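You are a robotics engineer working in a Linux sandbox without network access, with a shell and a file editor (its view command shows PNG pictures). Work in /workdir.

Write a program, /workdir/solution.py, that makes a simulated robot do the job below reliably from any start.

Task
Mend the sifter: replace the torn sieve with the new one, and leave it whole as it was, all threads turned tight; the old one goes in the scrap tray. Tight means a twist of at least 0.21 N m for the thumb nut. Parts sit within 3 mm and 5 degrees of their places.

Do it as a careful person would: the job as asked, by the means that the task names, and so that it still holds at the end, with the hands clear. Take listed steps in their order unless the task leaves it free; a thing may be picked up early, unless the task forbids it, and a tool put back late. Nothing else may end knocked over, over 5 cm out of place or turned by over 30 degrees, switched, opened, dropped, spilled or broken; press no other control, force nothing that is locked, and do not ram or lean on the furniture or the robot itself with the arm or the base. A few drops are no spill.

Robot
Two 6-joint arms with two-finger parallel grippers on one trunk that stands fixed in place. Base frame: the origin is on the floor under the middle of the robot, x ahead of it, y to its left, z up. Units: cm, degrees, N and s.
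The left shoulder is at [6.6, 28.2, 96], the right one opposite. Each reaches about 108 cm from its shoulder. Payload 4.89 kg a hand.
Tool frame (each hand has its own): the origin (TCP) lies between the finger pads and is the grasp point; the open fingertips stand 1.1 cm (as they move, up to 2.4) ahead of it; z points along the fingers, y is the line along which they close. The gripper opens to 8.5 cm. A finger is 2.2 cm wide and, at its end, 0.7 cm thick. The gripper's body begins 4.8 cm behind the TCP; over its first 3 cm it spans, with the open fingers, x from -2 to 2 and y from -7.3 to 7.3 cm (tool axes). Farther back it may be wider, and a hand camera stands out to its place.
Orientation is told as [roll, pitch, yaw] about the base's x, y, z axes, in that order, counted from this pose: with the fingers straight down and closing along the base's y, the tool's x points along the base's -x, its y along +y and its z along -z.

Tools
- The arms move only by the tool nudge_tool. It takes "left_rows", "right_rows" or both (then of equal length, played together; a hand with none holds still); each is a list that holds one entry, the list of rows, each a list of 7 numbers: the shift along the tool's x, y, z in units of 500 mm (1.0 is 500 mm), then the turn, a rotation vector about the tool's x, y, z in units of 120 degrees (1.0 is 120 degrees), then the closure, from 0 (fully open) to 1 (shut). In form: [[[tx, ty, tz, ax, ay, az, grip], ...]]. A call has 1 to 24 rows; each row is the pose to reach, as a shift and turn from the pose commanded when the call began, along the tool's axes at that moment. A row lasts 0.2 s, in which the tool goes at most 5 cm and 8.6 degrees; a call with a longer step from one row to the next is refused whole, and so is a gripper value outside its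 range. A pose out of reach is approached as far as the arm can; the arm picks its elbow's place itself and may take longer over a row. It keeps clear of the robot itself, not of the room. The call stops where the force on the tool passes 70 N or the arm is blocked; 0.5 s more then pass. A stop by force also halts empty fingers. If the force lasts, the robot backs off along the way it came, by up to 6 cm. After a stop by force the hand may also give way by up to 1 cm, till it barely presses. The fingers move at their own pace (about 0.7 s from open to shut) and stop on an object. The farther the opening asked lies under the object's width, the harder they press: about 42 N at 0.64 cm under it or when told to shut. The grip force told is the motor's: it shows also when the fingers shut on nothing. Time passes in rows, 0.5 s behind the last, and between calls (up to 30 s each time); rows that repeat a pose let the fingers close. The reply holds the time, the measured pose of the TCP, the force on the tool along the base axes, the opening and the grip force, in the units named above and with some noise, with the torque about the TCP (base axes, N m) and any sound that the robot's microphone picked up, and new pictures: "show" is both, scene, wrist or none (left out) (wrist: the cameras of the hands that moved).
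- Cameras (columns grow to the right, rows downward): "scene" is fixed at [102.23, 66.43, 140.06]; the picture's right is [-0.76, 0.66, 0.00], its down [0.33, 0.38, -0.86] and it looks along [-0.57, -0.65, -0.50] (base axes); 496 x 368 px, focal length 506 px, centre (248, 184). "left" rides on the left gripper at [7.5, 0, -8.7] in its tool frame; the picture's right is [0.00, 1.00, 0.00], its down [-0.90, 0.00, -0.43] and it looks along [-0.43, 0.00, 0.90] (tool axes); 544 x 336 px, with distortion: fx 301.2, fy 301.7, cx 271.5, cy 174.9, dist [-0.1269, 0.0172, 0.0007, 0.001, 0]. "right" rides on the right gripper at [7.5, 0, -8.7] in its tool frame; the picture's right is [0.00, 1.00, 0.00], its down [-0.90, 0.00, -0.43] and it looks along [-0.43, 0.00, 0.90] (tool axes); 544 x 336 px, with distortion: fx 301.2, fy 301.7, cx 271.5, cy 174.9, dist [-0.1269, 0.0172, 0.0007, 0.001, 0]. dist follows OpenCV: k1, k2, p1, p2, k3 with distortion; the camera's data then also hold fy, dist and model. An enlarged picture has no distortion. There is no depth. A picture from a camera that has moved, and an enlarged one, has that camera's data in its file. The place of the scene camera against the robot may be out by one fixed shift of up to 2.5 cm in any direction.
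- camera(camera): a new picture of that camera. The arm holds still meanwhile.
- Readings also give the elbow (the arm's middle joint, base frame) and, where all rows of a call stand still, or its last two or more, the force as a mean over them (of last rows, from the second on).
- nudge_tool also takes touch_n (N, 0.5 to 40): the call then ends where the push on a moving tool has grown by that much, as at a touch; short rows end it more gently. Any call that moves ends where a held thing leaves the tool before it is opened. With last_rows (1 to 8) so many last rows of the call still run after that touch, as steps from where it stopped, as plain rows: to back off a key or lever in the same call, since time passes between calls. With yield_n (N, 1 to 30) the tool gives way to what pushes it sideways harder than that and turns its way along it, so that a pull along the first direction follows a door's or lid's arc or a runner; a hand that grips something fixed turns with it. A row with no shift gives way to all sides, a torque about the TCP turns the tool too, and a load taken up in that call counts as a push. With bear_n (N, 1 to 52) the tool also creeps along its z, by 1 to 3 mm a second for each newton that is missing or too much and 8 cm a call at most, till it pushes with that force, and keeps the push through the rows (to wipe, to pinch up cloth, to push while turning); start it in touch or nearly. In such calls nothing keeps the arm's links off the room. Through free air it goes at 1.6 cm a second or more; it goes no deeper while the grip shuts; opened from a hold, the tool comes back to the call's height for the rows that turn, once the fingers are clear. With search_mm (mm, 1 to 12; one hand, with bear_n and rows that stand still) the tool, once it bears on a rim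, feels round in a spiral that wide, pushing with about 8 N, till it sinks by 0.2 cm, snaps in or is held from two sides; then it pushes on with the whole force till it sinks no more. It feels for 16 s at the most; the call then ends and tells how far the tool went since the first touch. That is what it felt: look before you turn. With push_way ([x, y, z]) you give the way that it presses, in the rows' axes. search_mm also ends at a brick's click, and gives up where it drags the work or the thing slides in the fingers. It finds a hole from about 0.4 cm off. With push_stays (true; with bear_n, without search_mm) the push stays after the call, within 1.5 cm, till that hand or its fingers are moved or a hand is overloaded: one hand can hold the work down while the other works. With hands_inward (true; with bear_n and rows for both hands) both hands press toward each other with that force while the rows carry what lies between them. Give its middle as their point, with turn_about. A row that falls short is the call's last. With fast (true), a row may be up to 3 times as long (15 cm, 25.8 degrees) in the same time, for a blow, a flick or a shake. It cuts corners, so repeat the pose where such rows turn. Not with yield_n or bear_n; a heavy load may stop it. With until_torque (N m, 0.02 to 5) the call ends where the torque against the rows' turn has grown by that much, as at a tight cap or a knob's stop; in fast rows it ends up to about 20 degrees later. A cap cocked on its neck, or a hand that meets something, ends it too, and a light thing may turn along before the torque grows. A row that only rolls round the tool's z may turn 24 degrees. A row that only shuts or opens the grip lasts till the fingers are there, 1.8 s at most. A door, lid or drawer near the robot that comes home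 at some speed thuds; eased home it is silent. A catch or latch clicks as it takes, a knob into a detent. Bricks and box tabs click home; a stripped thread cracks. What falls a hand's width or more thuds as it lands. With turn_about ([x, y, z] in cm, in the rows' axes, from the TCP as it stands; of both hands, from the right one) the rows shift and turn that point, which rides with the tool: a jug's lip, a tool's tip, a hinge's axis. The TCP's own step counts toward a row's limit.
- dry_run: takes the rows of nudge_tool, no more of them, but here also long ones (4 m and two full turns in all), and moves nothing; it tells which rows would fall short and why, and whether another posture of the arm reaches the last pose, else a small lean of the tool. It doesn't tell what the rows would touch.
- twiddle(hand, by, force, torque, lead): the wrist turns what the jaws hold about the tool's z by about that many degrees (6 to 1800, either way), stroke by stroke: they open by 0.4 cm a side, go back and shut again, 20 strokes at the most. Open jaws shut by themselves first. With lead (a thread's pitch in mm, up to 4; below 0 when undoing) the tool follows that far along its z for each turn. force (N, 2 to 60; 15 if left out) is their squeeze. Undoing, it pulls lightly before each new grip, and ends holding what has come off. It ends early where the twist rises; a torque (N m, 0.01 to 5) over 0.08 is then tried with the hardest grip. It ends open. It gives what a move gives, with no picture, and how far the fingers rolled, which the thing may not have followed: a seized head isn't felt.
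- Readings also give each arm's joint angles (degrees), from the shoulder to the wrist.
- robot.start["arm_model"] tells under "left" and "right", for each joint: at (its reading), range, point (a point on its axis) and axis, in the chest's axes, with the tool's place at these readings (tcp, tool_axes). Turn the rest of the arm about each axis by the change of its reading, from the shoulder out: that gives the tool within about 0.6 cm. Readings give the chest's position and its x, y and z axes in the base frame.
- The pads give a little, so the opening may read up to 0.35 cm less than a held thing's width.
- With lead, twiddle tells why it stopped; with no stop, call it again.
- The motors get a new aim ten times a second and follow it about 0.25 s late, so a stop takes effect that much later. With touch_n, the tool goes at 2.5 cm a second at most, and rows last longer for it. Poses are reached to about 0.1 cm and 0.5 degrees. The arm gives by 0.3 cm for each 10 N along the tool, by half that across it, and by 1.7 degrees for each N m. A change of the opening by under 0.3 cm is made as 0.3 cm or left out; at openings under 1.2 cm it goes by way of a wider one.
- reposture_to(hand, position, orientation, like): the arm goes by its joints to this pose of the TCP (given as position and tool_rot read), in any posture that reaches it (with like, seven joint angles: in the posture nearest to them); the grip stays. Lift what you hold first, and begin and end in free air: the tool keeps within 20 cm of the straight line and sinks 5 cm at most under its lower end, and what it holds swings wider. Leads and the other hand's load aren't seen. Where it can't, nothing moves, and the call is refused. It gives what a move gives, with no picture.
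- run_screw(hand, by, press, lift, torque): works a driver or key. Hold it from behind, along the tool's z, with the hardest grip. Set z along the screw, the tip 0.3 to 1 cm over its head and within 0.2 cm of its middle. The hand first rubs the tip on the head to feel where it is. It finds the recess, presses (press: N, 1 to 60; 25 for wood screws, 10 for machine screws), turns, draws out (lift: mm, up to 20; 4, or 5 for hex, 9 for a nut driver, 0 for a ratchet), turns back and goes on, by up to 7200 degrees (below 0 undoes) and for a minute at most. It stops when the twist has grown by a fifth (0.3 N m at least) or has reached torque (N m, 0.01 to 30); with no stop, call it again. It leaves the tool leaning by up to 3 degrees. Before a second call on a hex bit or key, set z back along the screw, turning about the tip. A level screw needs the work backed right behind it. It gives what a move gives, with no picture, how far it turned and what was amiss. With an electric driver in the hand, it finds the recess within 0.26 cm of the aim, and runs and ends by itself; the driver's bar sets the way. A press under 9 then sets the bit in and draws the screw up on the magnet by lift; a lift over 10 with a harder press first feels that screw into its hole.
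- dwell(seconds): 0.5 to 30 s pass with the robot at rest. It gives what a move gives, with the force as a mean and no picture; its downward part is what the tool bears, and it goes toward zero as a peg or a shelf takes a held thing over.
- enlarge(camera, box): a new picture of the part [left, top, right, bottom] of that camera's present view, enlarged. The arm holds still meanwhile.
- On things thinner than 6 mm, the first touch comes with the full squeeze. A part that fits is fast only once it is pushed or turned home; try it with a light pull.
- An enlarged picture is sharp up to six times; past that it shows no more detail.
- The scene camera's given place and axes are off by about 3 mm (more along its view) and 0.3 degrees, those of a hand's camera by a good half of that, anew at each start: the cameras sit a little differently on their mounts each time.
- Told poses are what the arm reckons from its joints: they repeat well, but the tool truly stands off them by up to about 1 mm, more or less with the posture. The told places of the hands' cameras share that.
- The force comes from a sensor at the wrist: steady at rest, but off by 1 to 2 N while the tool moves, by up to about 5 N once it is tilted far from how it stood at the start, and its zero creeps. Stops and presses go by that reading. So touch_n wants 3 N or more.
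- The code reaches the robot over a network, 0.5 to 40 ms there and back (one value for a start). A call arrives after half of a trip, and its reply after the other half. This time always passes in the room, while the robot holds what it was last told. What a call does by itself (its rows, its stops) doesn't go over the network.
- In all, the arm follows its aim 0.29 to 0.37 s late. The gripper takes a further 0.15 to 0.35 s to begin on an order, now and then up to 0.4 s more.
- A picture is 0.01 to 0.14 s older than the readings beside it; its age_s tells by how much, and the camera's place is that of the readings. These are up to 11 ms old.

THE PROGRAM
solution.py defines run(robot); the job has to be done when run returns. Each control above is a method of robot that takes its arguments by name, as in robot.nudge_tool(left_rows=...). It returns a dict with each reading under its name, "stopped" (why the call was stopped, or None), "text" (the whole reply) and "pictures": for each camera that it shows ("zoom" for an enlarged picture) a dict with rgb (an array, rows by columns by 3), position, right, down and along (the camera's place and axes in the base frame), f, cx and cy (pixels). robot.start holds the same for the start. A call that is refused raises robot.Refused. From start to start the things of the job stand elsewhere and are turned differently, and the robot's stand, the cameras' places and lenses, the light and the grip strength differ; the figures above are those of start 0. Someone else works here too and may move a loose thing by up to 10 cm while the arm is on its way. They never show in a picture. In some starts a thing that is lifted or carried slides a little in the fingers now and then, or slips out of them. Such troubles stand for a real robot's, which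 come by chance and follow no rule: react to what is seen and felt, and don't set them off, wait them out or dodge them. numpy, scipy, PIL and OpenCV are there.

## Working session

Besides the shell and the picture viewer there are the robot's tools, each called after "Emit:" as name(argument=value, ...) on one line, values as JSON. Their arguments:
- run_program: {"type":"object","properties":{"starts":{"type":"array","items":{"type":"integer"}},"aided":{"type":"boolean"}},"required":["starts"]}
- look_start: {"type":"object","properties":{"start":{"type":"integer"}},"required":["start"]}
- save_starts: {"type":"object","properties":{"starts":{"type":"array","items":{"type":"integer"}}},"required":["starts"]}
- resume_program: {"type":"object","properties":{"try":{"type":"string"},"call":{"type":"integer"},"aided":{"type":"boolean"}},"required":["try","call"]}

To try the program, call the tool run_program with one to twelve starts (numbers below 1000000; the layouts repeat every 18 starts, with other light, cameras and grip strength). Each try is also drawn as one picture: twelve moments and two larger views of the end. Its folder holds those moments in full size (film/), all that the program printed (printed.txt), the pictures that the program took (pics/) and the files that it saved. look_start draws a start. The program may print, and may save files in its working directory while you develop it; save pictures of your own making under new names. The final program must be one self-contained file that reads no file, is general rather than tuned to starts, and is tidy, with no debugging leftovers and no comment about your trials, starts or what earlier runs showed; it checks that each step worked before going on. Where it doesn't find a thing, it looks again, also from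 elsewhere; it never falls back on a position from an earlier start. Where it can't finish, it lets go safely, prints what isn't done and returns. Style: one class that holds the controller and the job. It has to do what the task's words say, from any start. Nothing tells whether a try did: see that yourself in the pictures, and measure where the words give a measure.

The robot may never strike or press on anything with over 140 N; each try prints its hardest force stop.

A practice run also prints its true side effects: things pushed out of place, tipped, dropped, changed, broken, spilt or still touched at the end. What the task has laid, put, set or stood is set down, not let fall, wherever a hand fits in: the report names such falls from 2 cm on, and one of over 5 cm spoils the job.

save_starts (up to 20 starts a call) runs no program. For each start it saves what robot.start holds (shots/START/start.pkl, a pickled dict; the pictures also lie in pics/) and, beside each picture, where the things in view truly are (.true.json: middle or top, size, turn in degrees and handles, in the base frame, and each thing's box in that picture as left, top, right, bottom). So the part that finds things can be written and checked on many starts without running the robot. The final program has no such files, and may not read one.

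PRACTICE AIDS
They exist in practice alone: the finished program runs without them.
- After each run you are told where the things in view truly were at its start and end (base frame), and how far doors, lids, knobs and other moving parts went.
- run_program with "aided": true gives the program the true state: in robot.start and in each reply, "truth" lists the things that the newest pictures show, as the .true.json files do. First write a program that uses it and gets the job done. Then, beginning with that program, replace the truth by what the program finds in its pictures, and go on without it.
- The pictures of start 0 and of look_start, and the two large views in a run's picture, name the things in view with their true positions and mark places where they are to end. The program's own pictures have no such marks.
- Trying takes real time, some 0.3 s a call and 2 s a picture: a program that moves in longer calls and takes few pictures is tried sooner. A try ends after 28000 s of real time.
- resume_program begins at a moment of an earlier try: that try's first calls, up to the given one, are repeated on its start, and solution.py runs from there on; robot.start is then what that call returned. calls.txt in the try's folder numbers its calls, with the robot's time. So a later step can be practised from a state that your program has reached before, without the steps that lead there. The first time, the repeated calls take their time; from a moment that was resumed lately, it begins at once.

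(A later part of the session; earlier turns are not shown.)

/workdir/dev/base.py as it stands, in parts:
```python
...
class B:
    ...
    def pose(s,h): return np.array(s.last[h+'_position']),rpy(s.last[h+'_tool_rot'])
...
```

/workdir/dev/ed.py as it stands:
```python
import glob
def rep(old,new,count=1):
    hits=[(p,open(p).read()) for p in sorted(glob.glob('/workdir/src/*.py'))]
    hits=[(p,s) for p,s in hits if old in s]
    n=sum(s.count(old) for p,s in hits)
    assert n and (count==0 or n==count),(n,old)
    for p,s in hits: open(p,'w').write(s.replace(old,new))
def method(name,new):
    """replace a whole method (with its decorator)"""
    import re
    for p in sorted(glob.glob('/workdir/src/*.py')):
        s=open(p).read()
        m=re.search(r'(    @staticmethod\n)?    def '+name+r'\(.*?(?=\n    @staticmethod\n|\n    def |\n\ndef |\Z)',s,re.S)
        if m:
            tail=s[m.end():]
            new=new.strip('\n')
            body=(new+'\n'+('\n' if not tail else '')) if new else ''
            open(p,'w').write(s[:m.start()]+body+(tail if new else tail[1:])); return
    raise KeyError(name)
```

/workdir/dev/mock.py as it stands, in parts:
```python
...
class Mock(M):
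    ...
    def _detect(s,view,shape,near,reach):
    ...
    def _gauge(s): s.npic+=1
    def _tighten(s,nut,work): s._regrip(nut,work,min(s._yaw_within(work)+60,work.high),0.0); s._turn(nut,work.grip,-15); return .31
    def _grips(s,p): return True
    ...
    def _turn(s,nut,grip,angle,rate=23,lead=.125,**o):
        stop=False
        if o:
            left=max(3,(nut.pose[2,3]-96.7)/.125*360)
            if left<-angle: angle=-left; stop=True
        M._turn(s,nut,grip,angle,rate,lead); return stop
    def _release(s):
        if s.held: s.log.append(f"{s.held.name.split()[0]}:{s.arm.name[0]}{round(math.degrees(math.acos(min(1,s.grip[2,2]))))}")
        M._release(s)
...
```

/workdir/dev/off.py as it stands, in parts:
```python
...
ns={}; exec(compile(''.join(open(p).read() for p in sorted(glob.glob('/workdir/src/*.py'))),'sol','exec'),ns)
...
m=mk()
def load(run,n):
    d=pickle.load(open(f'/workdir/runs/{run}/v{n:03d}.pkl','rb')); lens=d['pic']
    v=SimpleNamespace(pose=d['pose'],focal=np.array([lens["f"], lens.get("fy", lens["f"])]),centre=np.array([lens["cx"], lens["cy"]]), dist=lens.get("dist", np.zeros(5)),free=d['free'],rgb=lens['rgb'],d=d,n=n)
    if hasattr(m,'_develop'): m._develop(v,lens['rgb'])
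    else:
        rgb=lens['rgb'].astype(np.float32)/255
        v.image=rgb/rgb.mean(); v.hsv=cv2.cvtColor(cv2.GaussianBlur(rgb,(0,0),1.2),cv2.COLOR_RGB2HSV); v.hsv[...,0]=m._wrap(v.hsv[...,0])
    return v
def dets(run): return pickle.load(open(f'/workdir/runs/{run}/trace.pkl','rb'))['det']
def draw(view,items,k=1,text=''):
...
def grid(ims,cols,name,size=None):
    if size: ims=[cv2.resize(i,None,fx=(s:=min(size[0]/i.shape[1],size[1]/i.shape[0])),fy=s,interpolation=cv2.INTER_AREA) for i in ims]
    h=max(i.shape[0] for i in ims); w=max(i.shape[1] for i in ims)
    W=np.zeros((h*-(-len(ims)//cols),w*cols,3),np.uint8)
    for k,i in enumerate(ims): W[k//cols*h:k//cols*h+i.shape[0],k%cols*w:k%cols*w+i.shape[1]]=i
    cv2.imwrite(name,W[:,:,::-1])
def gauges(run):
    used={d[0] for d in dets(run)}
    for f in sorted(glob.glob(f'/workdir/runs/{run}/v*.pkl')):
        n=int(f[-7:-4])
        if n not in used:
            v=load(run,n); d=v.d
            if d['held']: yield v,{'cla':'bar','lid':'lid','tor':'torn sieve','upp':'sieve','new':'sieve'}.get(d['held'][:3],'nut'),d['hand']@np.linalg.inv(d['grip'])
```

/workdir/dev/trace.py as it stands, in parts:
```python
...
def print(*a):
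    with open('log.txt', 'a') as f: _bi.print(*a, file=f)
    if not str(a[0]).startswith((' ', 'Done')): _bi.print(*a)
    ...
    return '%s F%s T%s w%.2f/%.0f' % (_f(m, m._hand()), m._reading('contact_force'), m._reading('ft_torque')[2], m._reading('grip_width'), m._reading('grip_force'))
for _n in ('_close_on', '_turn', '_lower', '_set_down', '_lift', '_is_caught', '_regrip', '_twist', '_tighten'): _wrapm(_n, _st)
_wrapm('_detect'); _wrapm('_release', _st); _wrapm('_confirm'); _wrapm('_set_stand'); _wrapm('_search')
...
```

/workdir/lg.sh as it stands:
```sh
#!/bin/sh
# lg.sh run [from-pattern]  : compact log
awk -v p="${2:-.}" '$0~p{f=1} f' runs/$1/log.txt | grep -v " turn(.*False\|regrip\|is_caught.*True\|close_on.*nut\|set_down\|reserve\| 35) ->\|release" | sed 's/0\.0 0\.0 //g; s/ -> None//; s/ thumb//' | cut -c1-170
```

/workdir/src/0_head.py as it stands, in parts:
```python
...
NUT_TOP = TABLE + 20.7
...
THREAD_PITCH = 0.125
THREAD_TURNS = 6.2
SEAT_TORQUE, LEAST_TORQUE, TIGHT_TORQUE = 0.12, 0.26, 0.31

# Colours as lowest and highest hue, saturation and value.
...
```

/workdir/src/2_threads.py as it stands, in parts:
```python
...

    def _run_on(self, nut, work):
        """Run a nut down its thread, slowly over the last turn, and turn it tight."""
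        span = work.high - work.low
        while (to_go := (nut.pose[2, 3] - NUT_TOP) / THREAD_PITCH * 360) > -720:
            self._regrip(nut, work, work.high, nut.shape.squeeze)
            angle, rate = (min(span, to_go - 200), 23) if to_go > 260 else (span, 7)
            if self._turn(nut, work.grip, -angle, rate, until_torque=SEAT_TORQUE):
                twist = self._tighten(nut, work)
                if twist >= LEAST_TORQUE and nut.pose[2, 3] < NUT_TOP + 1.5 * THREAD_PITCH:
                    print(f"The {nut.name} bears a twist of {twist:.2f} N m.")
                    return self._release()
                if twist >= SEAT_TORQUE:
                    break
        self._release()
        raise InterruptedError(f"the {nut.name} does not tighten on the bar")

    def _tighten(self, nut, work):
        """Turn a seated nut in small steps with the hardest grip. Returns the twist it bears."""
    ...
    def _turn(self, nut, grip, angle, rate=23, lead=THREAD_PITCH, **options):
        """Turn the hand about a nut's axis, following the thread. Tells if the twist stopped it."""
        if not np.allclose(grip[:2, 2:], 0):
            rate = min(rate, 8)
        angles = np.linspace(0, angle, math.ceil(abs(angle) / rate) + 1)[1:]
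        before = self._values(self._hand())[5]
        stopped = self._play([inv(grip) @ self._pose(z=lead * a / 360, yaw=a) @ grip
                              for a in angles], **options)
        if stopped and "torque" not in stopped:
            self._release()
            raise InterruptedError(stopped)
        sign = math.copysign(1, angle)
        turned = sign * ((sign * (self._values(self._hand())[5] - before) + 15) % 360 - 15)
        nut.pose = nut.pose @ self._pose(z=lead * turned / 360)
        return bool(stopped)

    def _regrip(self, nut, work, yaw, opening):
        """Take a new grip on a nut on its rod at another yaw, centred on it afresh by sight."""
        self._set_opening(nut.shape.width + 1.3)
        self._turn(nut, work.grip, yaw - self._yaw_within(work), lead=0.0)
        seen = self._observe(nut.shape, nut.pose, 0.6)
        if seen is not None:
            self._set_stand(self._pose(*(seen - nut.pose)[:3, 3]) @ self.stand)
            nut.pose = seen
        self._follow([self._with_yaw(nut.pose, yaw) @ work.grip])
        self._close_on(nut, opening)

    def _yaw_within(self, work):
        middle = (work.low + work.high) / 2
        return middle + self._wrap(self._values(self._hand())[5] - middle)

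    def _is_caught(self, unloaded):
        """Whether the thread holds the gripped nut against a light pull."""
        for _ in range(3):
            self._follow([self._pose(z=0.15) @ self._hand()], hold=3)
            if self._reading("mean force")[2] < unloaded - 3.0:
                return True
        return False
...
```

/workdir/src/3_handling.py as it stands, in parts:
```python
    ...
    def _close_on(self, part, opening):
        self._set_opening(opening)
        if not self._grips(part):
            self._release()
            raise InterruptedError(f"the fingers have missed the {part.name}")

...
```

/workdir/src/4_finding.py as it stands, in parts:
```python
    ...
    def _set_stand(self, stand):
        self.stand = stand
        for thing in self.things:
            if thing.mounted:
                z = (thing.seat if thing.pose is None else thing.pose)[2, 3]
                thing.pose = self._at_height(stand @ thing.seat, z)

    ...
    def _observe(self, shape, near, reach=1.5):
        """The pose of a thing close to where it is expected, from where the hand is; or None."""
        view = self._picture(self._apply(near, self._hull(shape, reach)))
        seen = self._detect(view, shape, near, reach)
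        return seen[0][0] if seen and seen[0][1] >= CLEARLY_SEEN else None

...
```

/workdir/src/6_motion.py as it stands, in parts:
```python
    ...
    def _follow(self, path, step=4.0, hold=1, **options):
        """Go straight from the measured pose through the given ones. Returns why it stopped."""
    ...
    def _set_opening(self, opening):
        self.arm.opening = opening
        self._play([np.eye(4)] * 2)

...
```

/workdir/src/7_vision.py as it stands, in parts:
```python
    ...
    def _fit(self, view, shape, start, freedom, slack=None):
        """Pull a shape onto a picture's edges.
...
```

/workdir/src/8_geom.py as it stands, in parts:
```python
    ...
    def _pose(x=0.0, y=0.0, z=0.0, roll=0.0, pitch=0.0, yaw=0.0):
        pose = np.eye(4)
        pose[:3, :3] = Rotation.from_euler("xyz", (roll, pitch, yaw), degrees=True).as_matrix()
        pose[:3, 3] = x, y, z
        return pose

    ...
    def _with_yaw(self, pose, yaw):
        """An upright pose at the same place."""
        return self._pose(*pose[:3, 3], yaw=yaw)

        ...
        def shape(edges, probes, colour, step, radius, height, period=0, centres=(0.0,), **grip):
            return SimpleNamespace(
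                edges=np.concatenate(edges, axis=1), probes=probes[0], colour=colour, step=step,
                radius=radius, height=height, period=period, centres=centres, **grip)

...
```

```bash
cd /workdir && cat > dev/tt.py <<'EOF'
import pickle,sys
run,a,b=sys.argv[1],int(sys.argv[2]),int(sys.argv[3]); names=sys.argv[4:]
T=pickle.load(open(f'runs/{run}/trace.pkl','rb'))['truth']; last=None
for c,t,tr in T:
    if a<=c<=b:
        s=' '.join('%s(%s y%d t%d)'%(x['name'].split()[0][:5],' '.join(map(str,x['centre'])),x['yaw'],x['tilt']) for x in tr if 'centre' in x and any(n in x['name'] for n in names))
        if s!=last: print(c,s); last=s
EOF
python dev/tt.py 015_start119 474 534 stand nut | cut -c1-100; python dev/tt.py 015_start125 505 553 stand nut| cut -c1-100
```

```text
474 sifte(76.8 -0.2 86.0 y-33 t0) thumb(70.1 4.3 96.0 y-179 t0) thumb(58.9 3.1 76.8 y12 t0)
476 sifte(76.8 -0.1 86.0 y-34 t0) thumb(70.1 4.3 96.0 y-179 t0) thumb(58.9 3.1 76.8 y12 t0)
477 sifte(76.8 -0.1 86.0 y-34 t0) thumb(70.1 4.4 95.9 y72 t0) thumb(58.9 3.1 76.8 y12 t0)
486 sifte(76.8 0.0 86.0 y-34 t0) thumb(70.2 4.4 95.9 y67 t0) thumb(58.9 3.1 76.8 y12 t0)
488 sifte(76.8 0.0 86.0 y-34 t0) thumb(70.2 4.4 95.9 y66 t0) thumb(58.9 3.1 76.8 y12 t0)
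490 sifte(76.8 0.0 86.0 y-34 t0) thumb(70.2 4.4 95.9 y61 t0) thumb(58.9 3.1 76.8 y12 t0)
494 sifte(76.8 0.0 86.0 y-34 t0) thumb(70.2 4.5 95.9 y57 t0) thumb(58.9 3.1 76.8 y12 t0)
495 sifte(76.8 0.0 86.0 y-34 t0) thumb(70.2 4.5 95.9 y56 t0) thumb(58.9 3.1 76.8 y12 t0)
498 sifte(76.8 0.0 86.0 y-34 t0) thumb(70.2 4.5 95.9 y53 t0) thumb(58.9 3.1 76.8 y12 t0)
502 sifte(76.8 0.0 86.0 y-34 t0) thumb(70.2 4.5 95.9 y50 t0) thumb(58.9 3.1 76.8 y12 t0)
506 sifte(76.8 0.0 86.0 y-34 t0) thumb(70.2 4.5 95.9 y47 t0) thumb(58.9 3.1 76.8 y12 t0)
508 sifte(76.8 0.0 86.0 y-34 t0) thumb(70.2 4.5 95.9 y46 t0) thumb(58.9 3.1 76.8 y12 t0)
510 sifte(76.8 0.0 86.0 y-34 t0) thumb(70.2 4.5 95.9 y45 t0) thumb(58.9 3.1 76.8 y12 t0)
514 sifte(76.8 0.0 86.0 y-34 t0) thumb(70.2 4.5 95.9 y44 t0) thumb(58.9 3.1 76.8 y12 t0)
515 sifte(76.8 0.0 86.0 y-34 t0) thumb(70.2 4.5 95.9 y43 t0) thumb(58.9 3.1 76.8 y12 t0)
518 sifte(76.8 0.0 86.0 y-35 t0) thumb(70.2 4.5 95.9 y42 t0) thumb(58.9 3.1 76.8 y12 t0)
522 sifte(76.8 0.0 86.0 y-35 t0) thumb(70.3 4.5 95.9 y41 t0) thumb(58.9 3.1 76.8 y12 t0)
523 sifte(76.9 0.0 86.0 y-35 t0) thumb(70.3 4.5 95.9 y41 t0) thumb(58.9 3.1 76.8 y12 t0)
526 sifte(76.8 0.0 86.0 y-35 t0) thumb(70.3 4.5 95.9 y40 t0) thumb(58.9 3.1 76.8 y12 t0)
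527 sifte(76.8 -0.1 86.0 y-35 t0) thumb(70.3 4.5 95.9 y39 t0) thumb(58.9 3.1 76.8 y12 t0)
530 sifte(76.8 -0.3 86.0 y-37 t0) thumb(70.3 4.5 95.9 y37 t0) thumb(58.9 3.1 76.8 y12 t0)
534 sifte(76.8 -0.3 86.0 y-37 t0) thumb(70.4 4.5 95.9 y37 t0) thumb(58.9 3.1 76.8 y12 t0)
505 sifte(81.2 2.9 86.0 y-62 t0) thumb(77.4 9.9 96.0 y-90 t0) thumb(79.9 -13.9 76.8 y5 t0)
507 sifte(81.2 2.9 86.0 y-62 t0) thumb(77.4 9.9 96.0 y158 t0) thumb(79.9 -13.9 76.8 y5 t0)
508 sifte(81.2 2.9 86.0 y-62 t0) thumb(77.4 9.9 96.0 y157 t0) thumb(79.9 -13.9 76.8 y5 t0)
513 sifte(81.2 2.9 86.0 y-62 t0) thumb(77.4 9.9 96.0 y106 t0) thumb(79.9 -13.9 76.8 y5 t0)
518 sifte(81.2 2.9 86.0 y-62 t0) thumb(77.4 10.0 96.0 y106 t0) thumb(79.9 -13.9 76.8 y5 t0)
522 sifte(81.2 2.9 86.0 y-62 t0) thumb(77.4 10.0 96.0 y100 t0) thumb(79.9 -13.9 76.8 y5 t0)
526 sifte(81.2 2.9 86.0 y-62 t0) thumb(77.4 10.0 96.0 y94 t0) thumb(79.9 -13.9 76.8 y5 t0)
530 sifte(81.2 2.9 86.0 y-62 t0) thumb(77.4 10.0 96.0 y88 t0) thumb(79.9 -13.9 76.8 y5 t0)
534 sifte(81.2 2.9 86.0 y-62 t0) thumb(77.4 10.0 96.0 y82 t0) thumb(79.9 -13.9 76.8 y5 t0)
538 sifte(81.2 2.9 86.0 y-62 t0) thumb(77.4 10.0 96.0 y77 t0) thumb(79.9 -13.9 76.8 y5 t0)
540 sifte(81.2 2.9 86.0 y-62 t0) thumb(77.4 10.0 96.0 y76 t0) thumb(79.9 -13.9 76.8 y5 t0)
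542 sifte(81.2 2.9 86.0 y-62 t0) thumb(77.5 10.0 96.0 y72 t0) thumb(79.9 -13.9 76.8 y5 t0)
545 sifte(81.2 2.9 86.0 y-62 t0) thumb(77.5 10.0 96.0 y71 t0) thumb(79.9 -13.9 76.8 y5 t0)
546 sifte(81.2 2.9 86.0 y-62 t0) thumb(77.5 10.0 96.0 y68 t0) thumb(79.9 -13.9 76.8 y5 t0)
550 sifte(81.2 2.9 86.0 y-62 t0) thumb(77.5 10.0 96.0 y64 t0) thumb(79.9 -13.9 76.8 y5 t0)
```

```bash
cd /workdir && python dev/tt.py 015_start125 0 505 stand | awk '{print $1,$2,$3,$5,$6}' | sed 's/sifte(//' | awk '{k=$4; if(k!=l) printf "%s | ",$0; l=k}'; echo; awk '/Done: unscrew the first/,/Done: unscrew the second/' runs/015_start125/log.txt | grep -v "set_stand\|close_on" | sed 's/\(first\|second\) nut //; s/<0.00 0.00 1.20|0.0 0.0 0.0>//; s/[a-z]*\[-[0-9]*,[0-9]*\] \(.*\) -> None/\1/; s/0.0 0.0 //g' | cut -c1-135 | head -42
```

```text
1 79.7 4.4 y-51 t0) | 43 79.7 4.5 y-52 t0) | 45 79.6 4.5 y-51 t0) | 50 79.6 4.5 y-52 t0) | 121 79.8 4.4 y-53 t0) | 129 79.8 4.2 y-54 t0) | 145 80.1 4.2 y-55 t0) | 147 80.1 4.0 y-54 t0) | 153 80.4 3.9 y-57 t0) | 177 80.9 3.6 y-59 t0) | 184 80.9 3.6 y-60 t0) | 185 80.9 3.4 y-59 t0) | 196 81.0 3.3 y-60 t0) | 210 81.1 3.2 y-61 t0) | 211 81.0 3.2 y-60 t0) | 213 81.0 3.0 y-59 t0) | 218 81.0 3.0 y-60 t0) | 227 81.0 2.8 y-59 t0) | 234 81.2 2.6 y-60 t0) | 468 81.2 2.7 y-61 t0) | 471 81.1 2.6 y-60 t0) | 477 81.1 2.7 y-61 t0) | 495 81.2 2.9 y-62 t0) | 
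Done: unscrew the first nut
   195.0 c101 detect(view22 nut <84.65 -1.81 96.70|-41.6> 1.50) -> ((<84.38 -1.94 96.70|-41.6>,0.99)) 
   201.8 c104 detect(view23 nut <84.38 -1.94 96.70|-41.6> 1.00) -> ((<84.61 -1.99 96.70|-41.6>,0.94)) 
   204.5 c106 detect(view24 nut <84.38 -1.94 96.70|-41.6> 1.00) -> ((<84.52 -2.07 96.70|-41.6>,0.99)) 
   207.8 c108 detect(view25 nut <84.38 -1.94 96.70|-41.6> 1.00) -> ((<84.43 -2.04 96.70|-41.6>,0.99)) 
   212.1 c110 detect(view26 nut <84.38 -1.94 96.70|-41.6> 1.00) -> ((<84.39 -1.85 96.70|-41.6>,0.99)) 
   215.2 c112 detect(view27 nut <84.38 -1.94 96.70|-41.6> 1.00) -> ((<84.54 -1.87 96.70|-41.6>,0.99)) 
   217.9 c114 detect(view28 nut <84.38 -1.94 96.70|-41.6> 1.00) -> ((<84.59 -1.85 96.70|-41.6>,0.99)) 
   217.9 c114 calibrate(second nut) -> None [-0.008  0.129 -0.073  0.069 -0.05  -0.276]
   222.0 c116 detect(view29 nut <84.38 -1.94 96.70|-41.6> 1.50) -> ((<84.53 -1.94 96.70|-41.6>,1.00)) 
   225.4 c118 lower(<84.34 -1.78 97.88|-0.0 -8.0 -41.6>) -> -0.01 <84.42 -1.77 97.87|-0.2 -8.0 -41.2> F[-1.0, 1.1, -0.7] T0.02 w4.59/0
   232.5 c121 turn(<-0.25 0.00 1.18|0.0 -8.0 0.0> 140.00) -> False <84.61 -2.10 97.93|-0.1 -8.1 98.5> F[-5.2, 1.6, 0.5] T-0.06 w2.92/36
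   235.6 c123 is_caught(-0.77) -> True <84.64 -2.16 97.93|0.0 -8.0 98.6> F[-2.6, 3.0, -6.4] T-0.05 w2.92/37
   242.2 c125 turn(<-0.25 0.00 1.18|0.0 -8.0 0.0> -140.19) -> False <84.43 -1.74 98.19|-0.2 -7.9 -41.6> F[-0.9, 0.8, -0.6] T0.0 w4.22/0
   242.2 c126 detect(view30 nut <84.53 -1.94 96.75|-41.6> 0.60) -> ((<84.68 -2.23 96.75|-41.6>,0.97)) 
   245.0 c128 regrip(-41.59 2.60) <84.44 -2.05 98.03|-0.2 -8.0 -41.6> F[-1.0, 2.0, 1.8] T-0.01 w2.96/16
   249.3 c129 turn(<-0.25 0.00 1.18|0.0 -8.0 0.0> 140.00) -> False <84.61 -2.37 98.07|0.2 -8.3 98.4> F[-1.2, 4.6, 1.8] T-0.02 w2.96/17
   254.5 c132 is_caught(-0.77) -> True <84.60 -2.40 98.07|0.3 -8.3 98.6> F[-0.6, 4.5, -4.2] T-0.02 w2.96/18
   261.2 c134 turn(<-0.25 0.00 1.18|0.0 -8.0 0.0> -140.19) -> False <84.44 -2.11 98.47|0.1 -8.0 -41.9> F[-1.6, 1.2, -1.6] T0.0 w4.28/0
   261.2 c135 detect(view31 nut <84.68 -2.23 96.80|-41.6> 0.60) -> ((<84.62 -2.35 96.80|-41.6>,1.00)) 
   264.6 c137 regrip(-41.59 2.60) <84.43 -2.11 97.95|0.1 -8.0 -41.4> F[-0.7, 1.0, -0.4] T0.01 w2.99/17
   268.9 c138 turn(<-0.25 0.00 1.18|0.0 -8.0 0.0> 140.00) -> False <84.60 -2.42 98.01|0.1 -8.3 98.4> F[-3.8, 3.9, -0.7] T-0.04 w2.99/18
   270.4 c139 is_caught(-0.77) -> True <84.62 -2.44 98.01|0.1 -8.3 98.5> F[-3.7, 3.0, -3.9] T0.0 w2.99/18
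   276.8 c141 turn(<-0.25 0.00 1.18|0.0 -8.0 0.0> -140.09) -> False <84.40 -2.19 98.21|0.0 -8.0 -41.5> F[-1.1, 1.3, -0.9] T-0.01 w4.22/
   276.8 c142 detect(view32 nut <84.62 -2.35 96.85|-41.6> 0.60) -> ((<84.68 -2.42 96.85|-41.6>,0.99)) 
   279.5 c144 regrip(-41.59 2.60) <84.55 -2.25 98.00|0.0 -8.0 -41.5> F[-0.9, 0.3, -0.5] T0.02 w2.92/17
   284.1 c145 turn(<-0.25 0.00 1.18|0.0 -8.0 0.0> 140.00) -> False <84.71 -2.54 98.03|-0.1 -8.2 98.5> F[-4.9, 3.6, 0.6] T-0.01 w2.92/18
   287.2 c147 is_caught(-0.77) -> True <84.76 -2.60 98.06|-0.0 -8.1 98.5> F[-3.5, 3.0, -4.8] T0.01 w2.92/18
   293.4 c149 turn(<-0.25 0.00 1.18|0.0 -8.0 0.0> -140.19) -> False <84.51 -2.20 98.34|-0.1 -8.0 -41.9> F[-1.3, 0.2, -0.5] T0.02 w4.25/
   293.4 c150 detect(view33 nut <84.68 -2.42 96.89|-41.6> 0.60) -> ((<84.81 -2.63 96.89|-41.6>,0.99)) 
   296.6 c152 regrip(-41.59 2.60) <84.70 -2.51 98.08|-0.1 -8.0 -41.7> F[-0.7, 1.2, -0.9] T-0.03 w2.96/17
   300.9 c153 turn(<-0.25 0.00 1.18|0.0 -8.0 0.0> 140.00) -> False <84.83 -2.76 98.15|0.1 -8.1 98.4> F[-3.3, 4.2, -0.2] T-0.03 w2.96/17
   304.0 c155 is_caught(-0.77) -> True <84.84 -2.77 98.15|0.1 -8.2 98.6> F[-3.1, 3.7, -4.8] T-0.01 w2.96/17
   310.3 c157 turn(<-0.25 0.00 1.18|0.0 -8.0 0.0> -140.29) -> False <84.64 -2.46 98.45|0.1 -8.1 -41.8> F[-0.5, 1.2, -0.5] T-0.01 w4.28/
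   310.3 c158 detect(view34 nut <84.81 -2.63 96.94|-41.6> 0.60) -> ((<84.86 -2.85 96.94|-41.6>,1.00)) 
   313.0 c160 regrip(-41.59 2.60) <84.68 -2.68 98.12|0.0 -8.1 -41.7> F[-1.1, 1.1, -0.1] T0.01 w2.99/18
   317.3 c161 turn(<-0.25 0.00 1.18|0.0 -8.0 0.0> 140.00) -> False <84.83 -2.98 98.18|0.0 -8.2 98.5> F[-3.5, 4.1, -1.4] T-0.04 w2.99/18
   320.3 c163 is_caught(-0.77) -> True <84.87 -3.01 98.18|0.0 -8.2 98.6> F[-3.9, 3.0, -6.7] T-0.01 w2.99/18
   326.6 c165 turn(<-0.25 0.00 1.18|0.0 -8.0 0.0> -140.29) -> False <84.71 -2.70 98.47|-0.2 -7.9 -41.8> F[-0.5, 0.9, -0.8] T0.0 w4.32/0
   326.6 c166 detect(view35 nut <84.86 -2.85 96.99|-41.6> 0.60) -> ((<84.91 -2.99 96.99|-41.6>,1.00)) 
   329.3 c168 regrip(-41.59 2.60) <84.70 -2.79 98.15|0.0 -8.0 -41.7> F[-1.3, 1.7, -1.1] T0.02 w2.92/18
   333.6 c169 turn(<-0.25 0.00 1.18|0.0 -8.0 0.0> 140.00) -> False <84.85 -3.12 98.21|-0.3 -8.1 98.3> F[-4.4, 3.1, -0.5] T-0.03 w2.92/1
```

```bash
cd /workdir && cat > /tmp/e.py <<'EOF'
import sys; sys.path.insert(0,'dev')
from ed import *
method('_regrip','''
    def _regrip(self, nut, work, yaw, opening):
        """Take a new grip on a nut on its rod, at another yaw.

        The nut is sighted from two yaws on the way. What the two differ by is an error that turns
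        with the hand; left in, it would drag the stand along at each stroke.
        """
        self._set_opening(nut.shape.width + 1.3)
        swing, sightings = np.clip(self._yaw_within(work) - yaw, -180, 180), []
        for stop in (yaw + swing, yaw):
            self._turn(nut, work.grip, stop - self._yaw_within(work), lead=0.0)
            sightings.append(self._observe(nut.shape, nut.pose, 0.7))
        if all(seen is not None for seen in sightings):
            first, second = (seen[:3, 3] for seen in sightings)
            lever = self._pose(yaw=swing)[:3, :3] - np.eye(3)
            axis = second - lever.T @ (first - second) / (norm(lever[0]) ** 2 + 0.2)
            self._set_stand(self._pose(*axis - nut.pose[:3, 3]) @ self.stand)
            nut.pose = self._pose(*axis)
        self._follow([self._with_yaw(nut.pose, yaw) @ work.grip])
        self._close_on(nut, opening)
''')
rep("angles = np.linspace(0, angle, math.ceil(abs(angle) / rate) + 1)[1:]","angles = np.linspace(0, angle, int(abs(angle) // rate) + 2)[1:]")
method('_run_on','''
    def _run_on(self, nut, work):
        """Run a nut down its thread, slowly over the last turn, and turn it tight."""
        span = work.high - work.low
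        while (to_go := (nut.pose[2, 3] - NUT_TOP) / THREAD_PITCH * 360) > -720:
            self._regrip(nut, work, work.high, nut.shape.squeeze)
            angle, rate = (min(span, to_go - 200), 23) if to_go > 260 else (span, 6)
            if not self._turn(nut, work.grip, -angle, rate, until_torque=SEAT_TORQUE):
                continue
            self._regrip(nut, work, min(self._yaw_within(work) + 90, work.high), 0.0)
            if self._turn(nut, work.grip, -47, 2, until_torque=TIGHT_TORQUE):
                if nut.pose[2, 3] < NUT_TOP + 1.5 * THREAD_PITCH:
                    return self._release()
                break
        self._release()
        raise InterruptedError(f"the {nut.name} does not tighten on the bar")
''')
method('_tighten','')
method('_twist','')
rep("SEAT_TORQUE, LEAST_TORQUE, TIGHT_TORQUE = 0.12, 0.26, 0.31\n","SEAT_TORQUE, TIGHT_TORQUE = 0.12, 0.31\n")
EOF
python /tmp/e.py; sed -i "s/, '_twist', '_tighten')/)/" dev/trace.py; sed -i '/def _tighten/d' dev/mock.py; N=40 python dev/rep.py 015_start109
```

```text
== 015_start109 done 11 twist []
    [-0.076 -0.251 -0.038 -0.036  0.004  0.039]
   c92 NOTE ['stopped in row 4 (left hand): the held thing left the tool; the commanded pose is now the measured one']
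   Trying again to unscrew the first nut: the first nut has slipped out of the fingers
   178.0 c97 search(first nut) -> None
   Trying again to unscrew the first nut: the fingers have missed the first nut
   195.7 c107 detect(view24 nut <77.74 37.75 77.60|159.8> 1.50) -> ()
   197.2 c109 detect(view25 nut <77.74 37.75 77.60|159.8> 1.50) -> ()
   206.4 c112 detect(view26 nut <77.74 37.75 77.60|159.8> 1.50) -> ()
   210.2 c116 search(first nut) -> None
   230.4 GAUGE first nut <0.55 -0.04 0.65|0.3 2.9 -0.0> q0.81/0.81 w2.92
   237.5 c129 set_down(<74.00 39.00 77.60|160.0>) -> 0.60 <74.54 38.76 78.73|0.2 2.5 -20.2> F[-0.1, -0.1, -0.5] T0.03 w2.92/21
    [-0.082  0.101  0.173 -0.006 -0.119 -0.056]
   630.3 GAUGE upper sieve <-0.06 0.07 -0.15|0.1 0.9 -0.0> q0.75/0.75 w0.41
   c355 NOTE ['stopped in row 1 (left hand): the held thing left the tool; the commanded pose is now the measured one']
   Trying again to put on the lid: the lid has slipped out of the fingers
   661.4 c359 search(lid) -> None
   760.5 GAUGE first nut <-0.52 -0.05 0.72|0.2 0.8 -0.0> q0.71/0.78 w2.89
   766.0 c419 set_down(<78.92 14.72 97.48|149.3>) -> 0.80 <78.47 15.00 98.77|-0.3 -0.8 149.4> F[0.4, -0.2, 0.1] T0.02 w2.89/21
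   Trying again to screw the first nut tight: the first nut does not rest on its rod
   773.0 GAUGE first nut <-0.13 0.02 0.16|0.1 5.3 0.0> q0.69/0.74 w2.89
   777.2 c428 set_down(<78.90 14.73 97.48|149.3>) -> 1.02 <78.41 15.00 98.88|-0.4 -6.2 149.6> F[0.0, -0.3, 0.2] T0.0 w2.89/21
   Trying again to screw the first nut tight: the first nut does not rest on its rod
   781.8 GAUGE first nut <0.06 -0.02 -0.07|-0.4 -3.5 -0.0> q0.87/0.87 w2.89
   789.6 c434 set_down(<74.00 39.00 77.60|160.0>) -> 0.81 <73.46 39.14 78.83|0.2 -2.7 160.2> F[-0.3, -0.6, 0.4] T0.01 w2.89/21
   c447 NOTE ['heard: thud', 'stopped in row 5 (left hand): the held thing left the tool; the commanded pose is now the measured one']
   Trying again to screw the first nut tight: the first nut has slipped out of the fingers
   814.0 c451 search(first nut) -> None
   834.8 GAUGE first nut <-0.19 -0.04 0.32|-0.2 10.5 0.0> q0.68/0.76 w2.92
   840.7 c468 set_down(<78.91 14.73 97.48|149.3>) -> 0.48 <78.82 14.78 98.85|0.3 -10.4 149.3> F[-0.6, -0.1, 0.2] T0.0 w2.92/17
   Trying again to screw the first nut tight: the first nut does not rest on its rod
   845.2 GAUGE first nut <-0.52 -0.03 0.54|0.1 -15.4 -0.0> q0.70/0.83 w2.92
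   853.2 c474 set_down(<74.00 39.00 77.60|160.0>) -> 0.96 <73.41 39.17 78.76|0.3 4.8 159.8> F[0.6, -0.3, 1.1] T0.01 w2.92/17
   880.1 GAUGE first nut <-0.51 -0.06 0.74|0.1 -2.2 -0.0> q0.65/0.76 w2.89
   885.7 c495 set_down(<78.90 14.73 97.48|149.3>) -> 0.83 <78.40 15.00 98.75|0.2 2.5 149.1> F[0.3, -0.4, 0.0] T0.0 w2.89/18
   Trying again to screw the first nut tight: the first nut does not rest on its rod
   892.8 GAUGE first nut <0.15 -0.00 -0.30|-0.1 14.7 0.0> q0.69/0.81 w2.89
   898.5 c505 set_down(<78.91 14.70 97.48|149.3>) -> 0.61 <78.70 14.73 98.89|0.0 -12.0 149.5> F[-0.5, -0.1, 0.3] T-0.01 w2.89/18
   Trying again to screw the first nut tight: the first nut does not rest on its rod
   Giving up: could not screw the first nut tight. Not done: screw the first nut tight; screw the second nut tight
   912.5 c511 set_down(<74.00 39.00 77.60|160.0>) -> 0.52 <73.85 38.96 79.00|0.4 -13.3 159.9> F[-1.2, -0.3, 0.0] T-0.02 w2.89/18
   MOVED banana leaf (array([100.9,  48.1,  76.3]), 259, 45.0) [125.8  -1.5  76.4] 295 45.0
   MOVED banana leaf (array([125.8,  -1.5,  76.4]), 307, 45.0) [100.9  48.1  76.3] 317 45.0
```

```bash
cd /workdir && for r in 115 119; do echo == $r; ./lg.sh 015_start$r "Done: put on the new" | awk '/Done: put on the upper/{exit} 1' | grep -v "close_on\|lift\|confirm" | cut -c1-150; done
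```

```text
== 115
Done: put on the new sieve
   570.3 c303 detect(view62 sieve <86.95 44.92 79.90|100.0> 1.50) -> ((<86.97 44.89 79.90|100.0>,0.81)) 
   574.0 c305 lower(<82.19 44.05 80.45|100.0>) -> 0.01 <82.19 44.07 80.46|0.1 -0.1 99.8> F[0.6, 0.3, 0.8] T0.03 w2.48/0
   586.4 c312 detect(view63 sieve <80.79 12.83 88.10|79.4> 1.50) -> ((<80.84 12.77 88.10|79.4>,0.90)) 
   588.6 GAUGE upper sieve <-0.01 0.10 -0.16|0.5 0.3 -0.0> q0.84/0.84 w0.40
   597.6 c317 lower(<76.17 13.65 91.97|-0.5 -0.3 79.4> 1.50 1.20) -> 0.54 <76.15 13.66 92.51|-0.7 -0.4 79.5> F[0.1, -0.2, 0.9] T0.02 w0.40/30
Trying again to put on the upper sieve: the upper sieve does not go home
   605.6 c322 detect(view65 sieve <80.84 12.77 88.10|79.4> 1.50) -> ((<80.84 12.77 88.10|79.4>,0.90)) 
   607.9 GAUGE upper sieve <0.08 -0.05 -0.35|2.0 1.0 -0.0> q0.76/0.76 w0.40
   617.0 c327 lower(<76.07 13.57 92.14|-2.6 -1.3 79.4> 1.50 1.20) -> 0.40 <76.11 13.60 92.54|-2.7 -1.5 79.3> F[-0.5, 0.2, 0.6] T0.05 w0.40/30
Trying again to put on the upper sieve: the upper sieve does not go home
   624.8 GAUGE upper sieve <-0.08 0.04 -0.74|1.3 -3.7 -0.0> q0.33/0.75 w0.43
   631.9 c334 lower(<82.23 44.24 81.37|-3.9 2.4 100.0> 0.80 1.20) -> 0.30 <82.19 44.21 81.67|-4.0 2.3 100.1> F[-0.1, -0.9, 0.7] T0.05 w0.43/30
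   635.7 c338 detect(view68 sieve <87.00 45.00 79.90|100.0> 1.50) -> ((<87.11 44.99 79.90|100.0>,0.82)) 
   637.4 c340 detect(view69 sieve <87.11 44.99 79.90|100.0> 1.50) -> ((<87.10 44.97 79.90|100.0>,0.78)) 
   641.2 c342 lower(<82.32 44.12 80.45|100.0>) -> 0.04 <82.30 44.07 80.49|0.1 0.0 100.3> F[0.0, -0.3, 0.5] T0.02 w2.48/0
   654.1 c349 detect(view70 sieve <80.84 12.77 88.10|79.4> 1.50) -> ((<80.86 12.75 88.10|79.4>,0.92)) 
   656.3 GAUGE upper sieve <0.05 0.12 -0.12|0.5 0.1 -0.0> q0.80/0.80 w0.40
   666.1 c354 lower(<76.20 13.58 91.92|-0.5 -0.1 79.4> 1.50 1.20) -> 0.06 <76.22 13.54 91.98|-0.9 -0.3 79.6> F[0.2, -1.1, 1.4] T0.0 w0.43/30
   670.4 c358 detect(view72 sieve <80.86 12.75 91.30|79.4> 1.50) -> ((<80.90 12.79 91.30|79.4>,0.90)) 
== 119
Done: put on the new sieve
   532.9 c283 detect(view58 sieve <89.97 23.99 79.90|-20.0> 1.50) -> ((<89.96 24.01 79.90|-20.0>,0.88)) 
   536.5 c285 lower(<91.62 28.57 80.45|-20.0>) -> -0.01 <91.54 28.53 80.44|-0.0 -0.1 -20.2> F[0.1, -0.3, 0.4] T0.0 w2.48/0
   548.9 c292 detect(view59 sieve <76.86 -0.81 88.10|-32.3> 1.50) -> ((<76.94 -0.60 88.10|-32.3>,0.63)) 
   553.5 c294 detect(view60 sieve <76.86 -0.81 88.10|-32.3> 1.50) -> ((<76.99 -0.69 88.10|-32.3>,0.67)) 
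   558.0 GAUGE upper sieve <0.09 0.06 -0.50|0.7 -1.4 -0.0> q0.75/0.83 w0.38
   567.2 c299 lower(<79.49 3.41 92.30|-0.7 1.4 -32.3> 1.50 1.20) -> 0.73 <79.47 3.47 93.03|-1.0 1.1 -32.2> F[-0.2, 0.1, 0.5] T-0.04 w0.45/35
   574.4 c304 detect(view62 sieve <76.99 -0.69 91.30|-32.3> 1.50) -> ((<76.73 -0.67 91.30|-32.3>,0.56)) 
   576.5 c306 detect(view63 sieve <76.99 -0.69 91.30|-32.3> 1.50) -> ((<76.77 -0.46 91.30|-32.3>,0.76)) 
Trying again to put on the upper sieve: the upper sieve is not seen in its place
   578.9 c308 detect(view64 sieve <76.77 -0.46 91.30|-32.3> 1.50) -> ((<76.73 -0.53 91.30|-32.3>,0.70)) 
   584.6 c310 lower(<79.32 3.57 91.85|-32.3>) -> 0.01 <79.31 3.64 91.86|0.0 0.4 -32.4> F[0.6, 0.1, 0.5] T-0.01 w2.48/0
   594.8 c317 detect(view65 sieve <76.99 -0.69 88.10|-32.3> 1.50) -> ((<77.08 -0.50 88.10|-32.3>,0.59)) 
   599.4 c319 detect(view66 sieve <76.99 -0.69 88.10|-32.3> 1.50) -> ((<77.09 -0.60 88.10|-32.3>,0.67)) 
   604.2 GAUGE upper sieve <-0.10 0.08 0.20|0.2 -5.5 -0.0> q0.62/0.87 w0.38
   613.9 c324 lower(<79.75 3.36 91.62|-0.2 5.5 -32.3> 1.50 1.20) -> 0.58 <79.68 3.38 92.20|-0.5 5.1 -32.4> F[0.0, -0.1, 0.6] T-0.02 w0.38/35
Trying again to put on the upper sieve: the upper sieve does not go home
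   621.9 GAUGE upper sieve <-0.02 0.00 0.07|-0.2 -1.2 -0.0> q0.83/0.83 w0.45
   628.9 c331 lower(<90.16 28.77 80.17|0.0 6.7 0.0> 0.80 1.20) -> -0.02 <90.17 28.77 80.15|-0.1 6.8 0.2> F[1.2, 0.1, 0.4] T0.02 w0.38/34
   632.6 c335 detect(view69 sieve <90.00 24.00 79.90|0.0> 1.50) -> ((<90.01 23.96 79.90|0.0>,0.82)) 
   634.2 c337 detect(view70 sieve <90.01 23.96 79.90|0.0> 1.50) -> ((<90.00 24.01 79.90|0.0>,0.89)) 
   637.8 c339 lower(<90.00 28.86 80.45|0.0>) -> -0.01 <90.06 28.86 80.44|0.1 0.4 0.2> F[0.4, -0.4, 0.2] T-0.01 w2.48/0
   650.0 c346 detect(view71 sieve <77.09 -0.60 88.10|-32.3> 1.50) -> ((<77.09 -0.49 88.10|-32.3>,0.60)) 
   654.6 c348 detect(view72 sieve <77.09 -0.60 88.10|-32.3> 1.50) -> ((<77.01 -0.53 88.10|-32.3>,0.67)) 
   659.1 GAUGE upper sieve <-0.02 0.07 -0.40|1.1 -2.1 -0.0> q0.68/0.78 w0.38
   668.2 c353 lower(<79.62 3.49 92.15|-1.1 2.1 -32.3> 1.50 1.20) -> 0.87 <79.63 3.53 93.02|-1.4 1.9 -32.5> F[0.7, -0.5, 0.3] T-0.01 w0.38/35
Trying again to put on the upper sieve: the upper sieve does not go home
   677.2 c358 detect(view74 sieve <77.01 -0.53 88.10|-32.3> 1.50) -> ((<77.06 -0.51 88.10|-32.3>,0.58)) 
   681.8 c360 detect(view75 sieve <77.01 -0.53 88.10|-32.3> 1.50) -> ((<77.06 -0.62 88.10|-32.3>,0.65)) 
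   686.3 GAUGE upper sieve <-0.08 -0.01 -0.06|-0.5 -1.2 -0.0> q0.76/0.76 w0.45
   694.2 c365 lower(<79.75 3.35 92.25|-0.6 3.3 -32.3> 1.50 1.20) -> 1.13 <79.79 3.28 93.38|-1.0 2.8 -32.5> F[1.1, 0.1, 0.8] T0.02 w0.45/35
   702.8 c370 detect(view77 sieve <77.06 -0.62 91.30|-32.3> 1.50) -> ((<77.02 -0.56 91.30|-32.3>,0.78)) 
```

```bash
cd /workdir && echo 109; python dev/tt.py 015_start109 86 130 nut | cut -c1-60 | awk 'NR<14'; python dev/tt.py 015_start109 350 362 lid; python dev/tt.py 015_start109 440 452 nut| cut -c1-60; echo 115;  python dev/tt.py 015_start115 312 330 red new; echo 119; python dev/tt.py 015_start119 283 304 red new
cat > dev/show.py <<'EOF'
"""show.py run:n,n ... : logged views with a fresh fit"""
from off import *
ims=[]
for a in sys.argv[1:]:
    run,sel=a.split(':'); D={}
    for d in dets(run): D.setdefault(d[0],d)
    G={v.n:(v,sh,p) for v,sh,p in gauges(run)}
    for n in map(int,sel.split(',')):
        v=load(run,n); m.arm=SimpleNamespace(correction=np.eye(4) if v.d['cal'] else None)
        if n in D:
            _,sh,near,reach,r=D[n]; s=m.shapes[sh]; ns['GLIMPSED']=.3; r=m._detect(v,s,near,reach)[:1 if reach<3 else 3]; it=[(s,p,q) for p,q in r] or [(s,near,0)]
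        else:
            _,sh,p=G[n]; s=m.shapes[sh]; it=[(s,*m._fit(v,s,p,(0.3, 0.1, 0.3, 1.5, 4.0, 1.0)))]
        ims.append(draw(v,it,1,f'{run[-3:]} {n} {sh}'))
grid(ims,3,'pics/a1.png',(600,450))
EOF
python dev/show.py 015_start119:59,60,61,62 015_start115:63,64 015_start109:24,31,32
```

```text
109
86 thumb(87.3 28.1 95.9 y-123 t0) thumb(78.6 14.7 97.1 y-44 
87 thumb(87.3 28.1 95.9 y-123 t0) thumb(78.6 14.7 98.5 y-44 
89 thumb(87.3 28.1 95.9 y-123 t0) thumb(73.9 39.1 86.1 y-33 
91 thumb(87.3 28.1 95.9 y-123 t0) thumb(73.9 39.1 86.3 y-33 
92 thumb(87.3 28.1 95.9 y-123 t0) thumb(77.6 37.8 76.8 y175 
100 thumb(87.3 28.1 95.9 y-123 t0) thumb(83.6 40.8 76.8 y172
122 thumb(87.3 28.1 95.9 y-123 t0) thumb(83.5 40.8 79.8 y172
123 thumb(87.3 28.1 95.9 y-123 t0) thumb(83.5 40.8 88.1 y172
124 thumb(87.3 28.1 95.9 y-123 t0) thumb(83.6 40.8 88.2 y172
125 thumb(87.3 28.1 95.9 y-123 t0) thumb(74.1 39.1 82.0 y173
127 thumb(87.3 28.1 95.9 y-123 t0) thumb(74.5 38.9 84.4 y172
128 thumb(87.3 28.1 95.9 y-123 t0) thumb(74.6 38.9 76.9 y173
129 thumb(87.3 28.1 95.9 y-123 t0) thumb(74.6 38.8 76.8 y172
350 sieve(64.0 38.2 77.5 y-98 t0) bambo(91.5 64.7 81.4 y37 t0)
353 sieve(63.9 38.2 77.5 y-98 t0) bambo(91.5 64.7 81.4 y37 t0)
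354 sieve(63.9 38.2 80.5 y-98 t0) bambo(91.5 64.7 81.4 y37 t0)
355 sieve(63.8 38.2 77.5 y-96 t0) bambo(91.5 64.7 81.4 y37 t0)
440 thumb(80.9 40.1 76.8 y-44 t0) thumb(73.2 39.3 76.8 y175 
443 thumb(80.9 40.1 76.8 y-44 t0) thumb(73.2 39.4 76.8 y175 
444 thumb(80.9 40.1 76.8 y-44 t0) thumb(73.2 39.4 79.8 y175 
445 thumb(80.9 40.1 76.8 y-44 t0) thumb(73.3 39.3 85.9 y175 
446 thumb(80.9 40.1 76.8 y-44 t0) thumb(73.3 39.3 85.8 y175 
447 thumb(80.9 40.1 76.8 y-44 t0) thumb(79.7 46.6 77.0 y-162
448 thumb(80.9 40.1 76.8 y-44 t0) thumb(79.7 46.6 76.8 y-154
115
312 new(81.0 12.7 86.2 y74 t1) red(90.2 15.1 99.7 y-99 t0)
313 new(81.0 12.7 86.2 y74 t1) red(80.8 12.7 99.5 y-100 t0)
315 new(81.0 12.7 86.2 y74 t1) red(80.9 12.7 99.7 y-99 t1)
316 new(81.0 12.7 86.2 y74 t1) red(80.9 12.8 90.4 y-99 t0)
317 new(80.9 12.7 86.2 y74 t1) red(80.9 12.8 89.5 y-99 t1)
318 new(81.0 12.7 86.2 y73 t1) red(80.9 12.8 89.5 y-100 t2)
319 new(81.0 12.7 86.2 y73 t1) red(80.9 12.7 99.1 y-100 t1)
320 new(81.0 12.7 86.2 y73 t1) red(80.8 12.8 99.2 y-100 t0)
321 new(81.0 12.7 86.2 y73 t1) red(90.3 15.1 99.1 y-100 t0)
323 new(81.0 12.7 86.2 y73 t1) red(81.0 12.7 99.1 y-99 t0)
325 new(81.0 12.7 86.2 y73 t1) red(80.9 12.7 99.3 y-100 t3)
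326 new(81.0 12.7 86.2 y73 t1) red(80.8 12.7 90.7 y-99 t2)
327 new(80.9 12.8 86.2 y74 t1) red(81.0 12.7 89.7 y-100 t3)
328 new(81.0 12.7 86.2 y74 t1) red(81.0 12.7 89.7 y-100 t3)
329 new(81.0 12.7 86.2 y74 t1) red(81.0 12.7 98.5 y-100 t2)
330 new(81.0 12.7 86.2 y74 t1) red(87.1 45.0 81.7 y-79 t1)
119
283 new(76.9 -0.7 86.5 y-7 t5) red(90.0 24.0 77.9 y-20 t0)
286 new(76.9 -0.7 86.5 y-7 t5) red(89.9 24.0 78.0 y-21 t0)
287 new(76.9 -0.7 86.5 y-7 t5) red(89.9 24.0 80.9 y-21 t0)
288 new(76.9 -0.7 86.5 y-7 t5) red(89.9 24.0 83.0 y-21 t0)
290 new(76.9 -0.7 86.5 y-7 t5) red(77.0 -0.5 99.1 y-33 t0)
291 new(76.9 -0.7 86.5 y-7 t5) red(70.1 -11.6 99.2 y-33 t0)
293 new(76.9 -0.7 86.5 y-7 t5) red(85.8 2.8 99.2 y87 t1)
295 new(76.9 -0.7 86.5 y-7 t5) red(77.1 -0.6 99.2 y-33 t0)
297 new(76.9 -0.7 86.5 y-7 t5) red(76.9 -0.7 99.3 y-33 t2)
298 new(76.9 -0.7 86.5 y-7 t5) red(76.9 -0.7 90.9 y-34 t2)
299 new(76.9 -0.8 86.6 y-8 t4) red(76.9 -0.6 90.2 y-33 t2)
300 new(77.1 -0.8 86.6 y-8 t4) red(76.9 -0.6 89.9 y-34 t4)
301 new(76.9 -0.7 86.5 y-8 t6) red(76.7 -0.5 89.8 y-34 t5)
```

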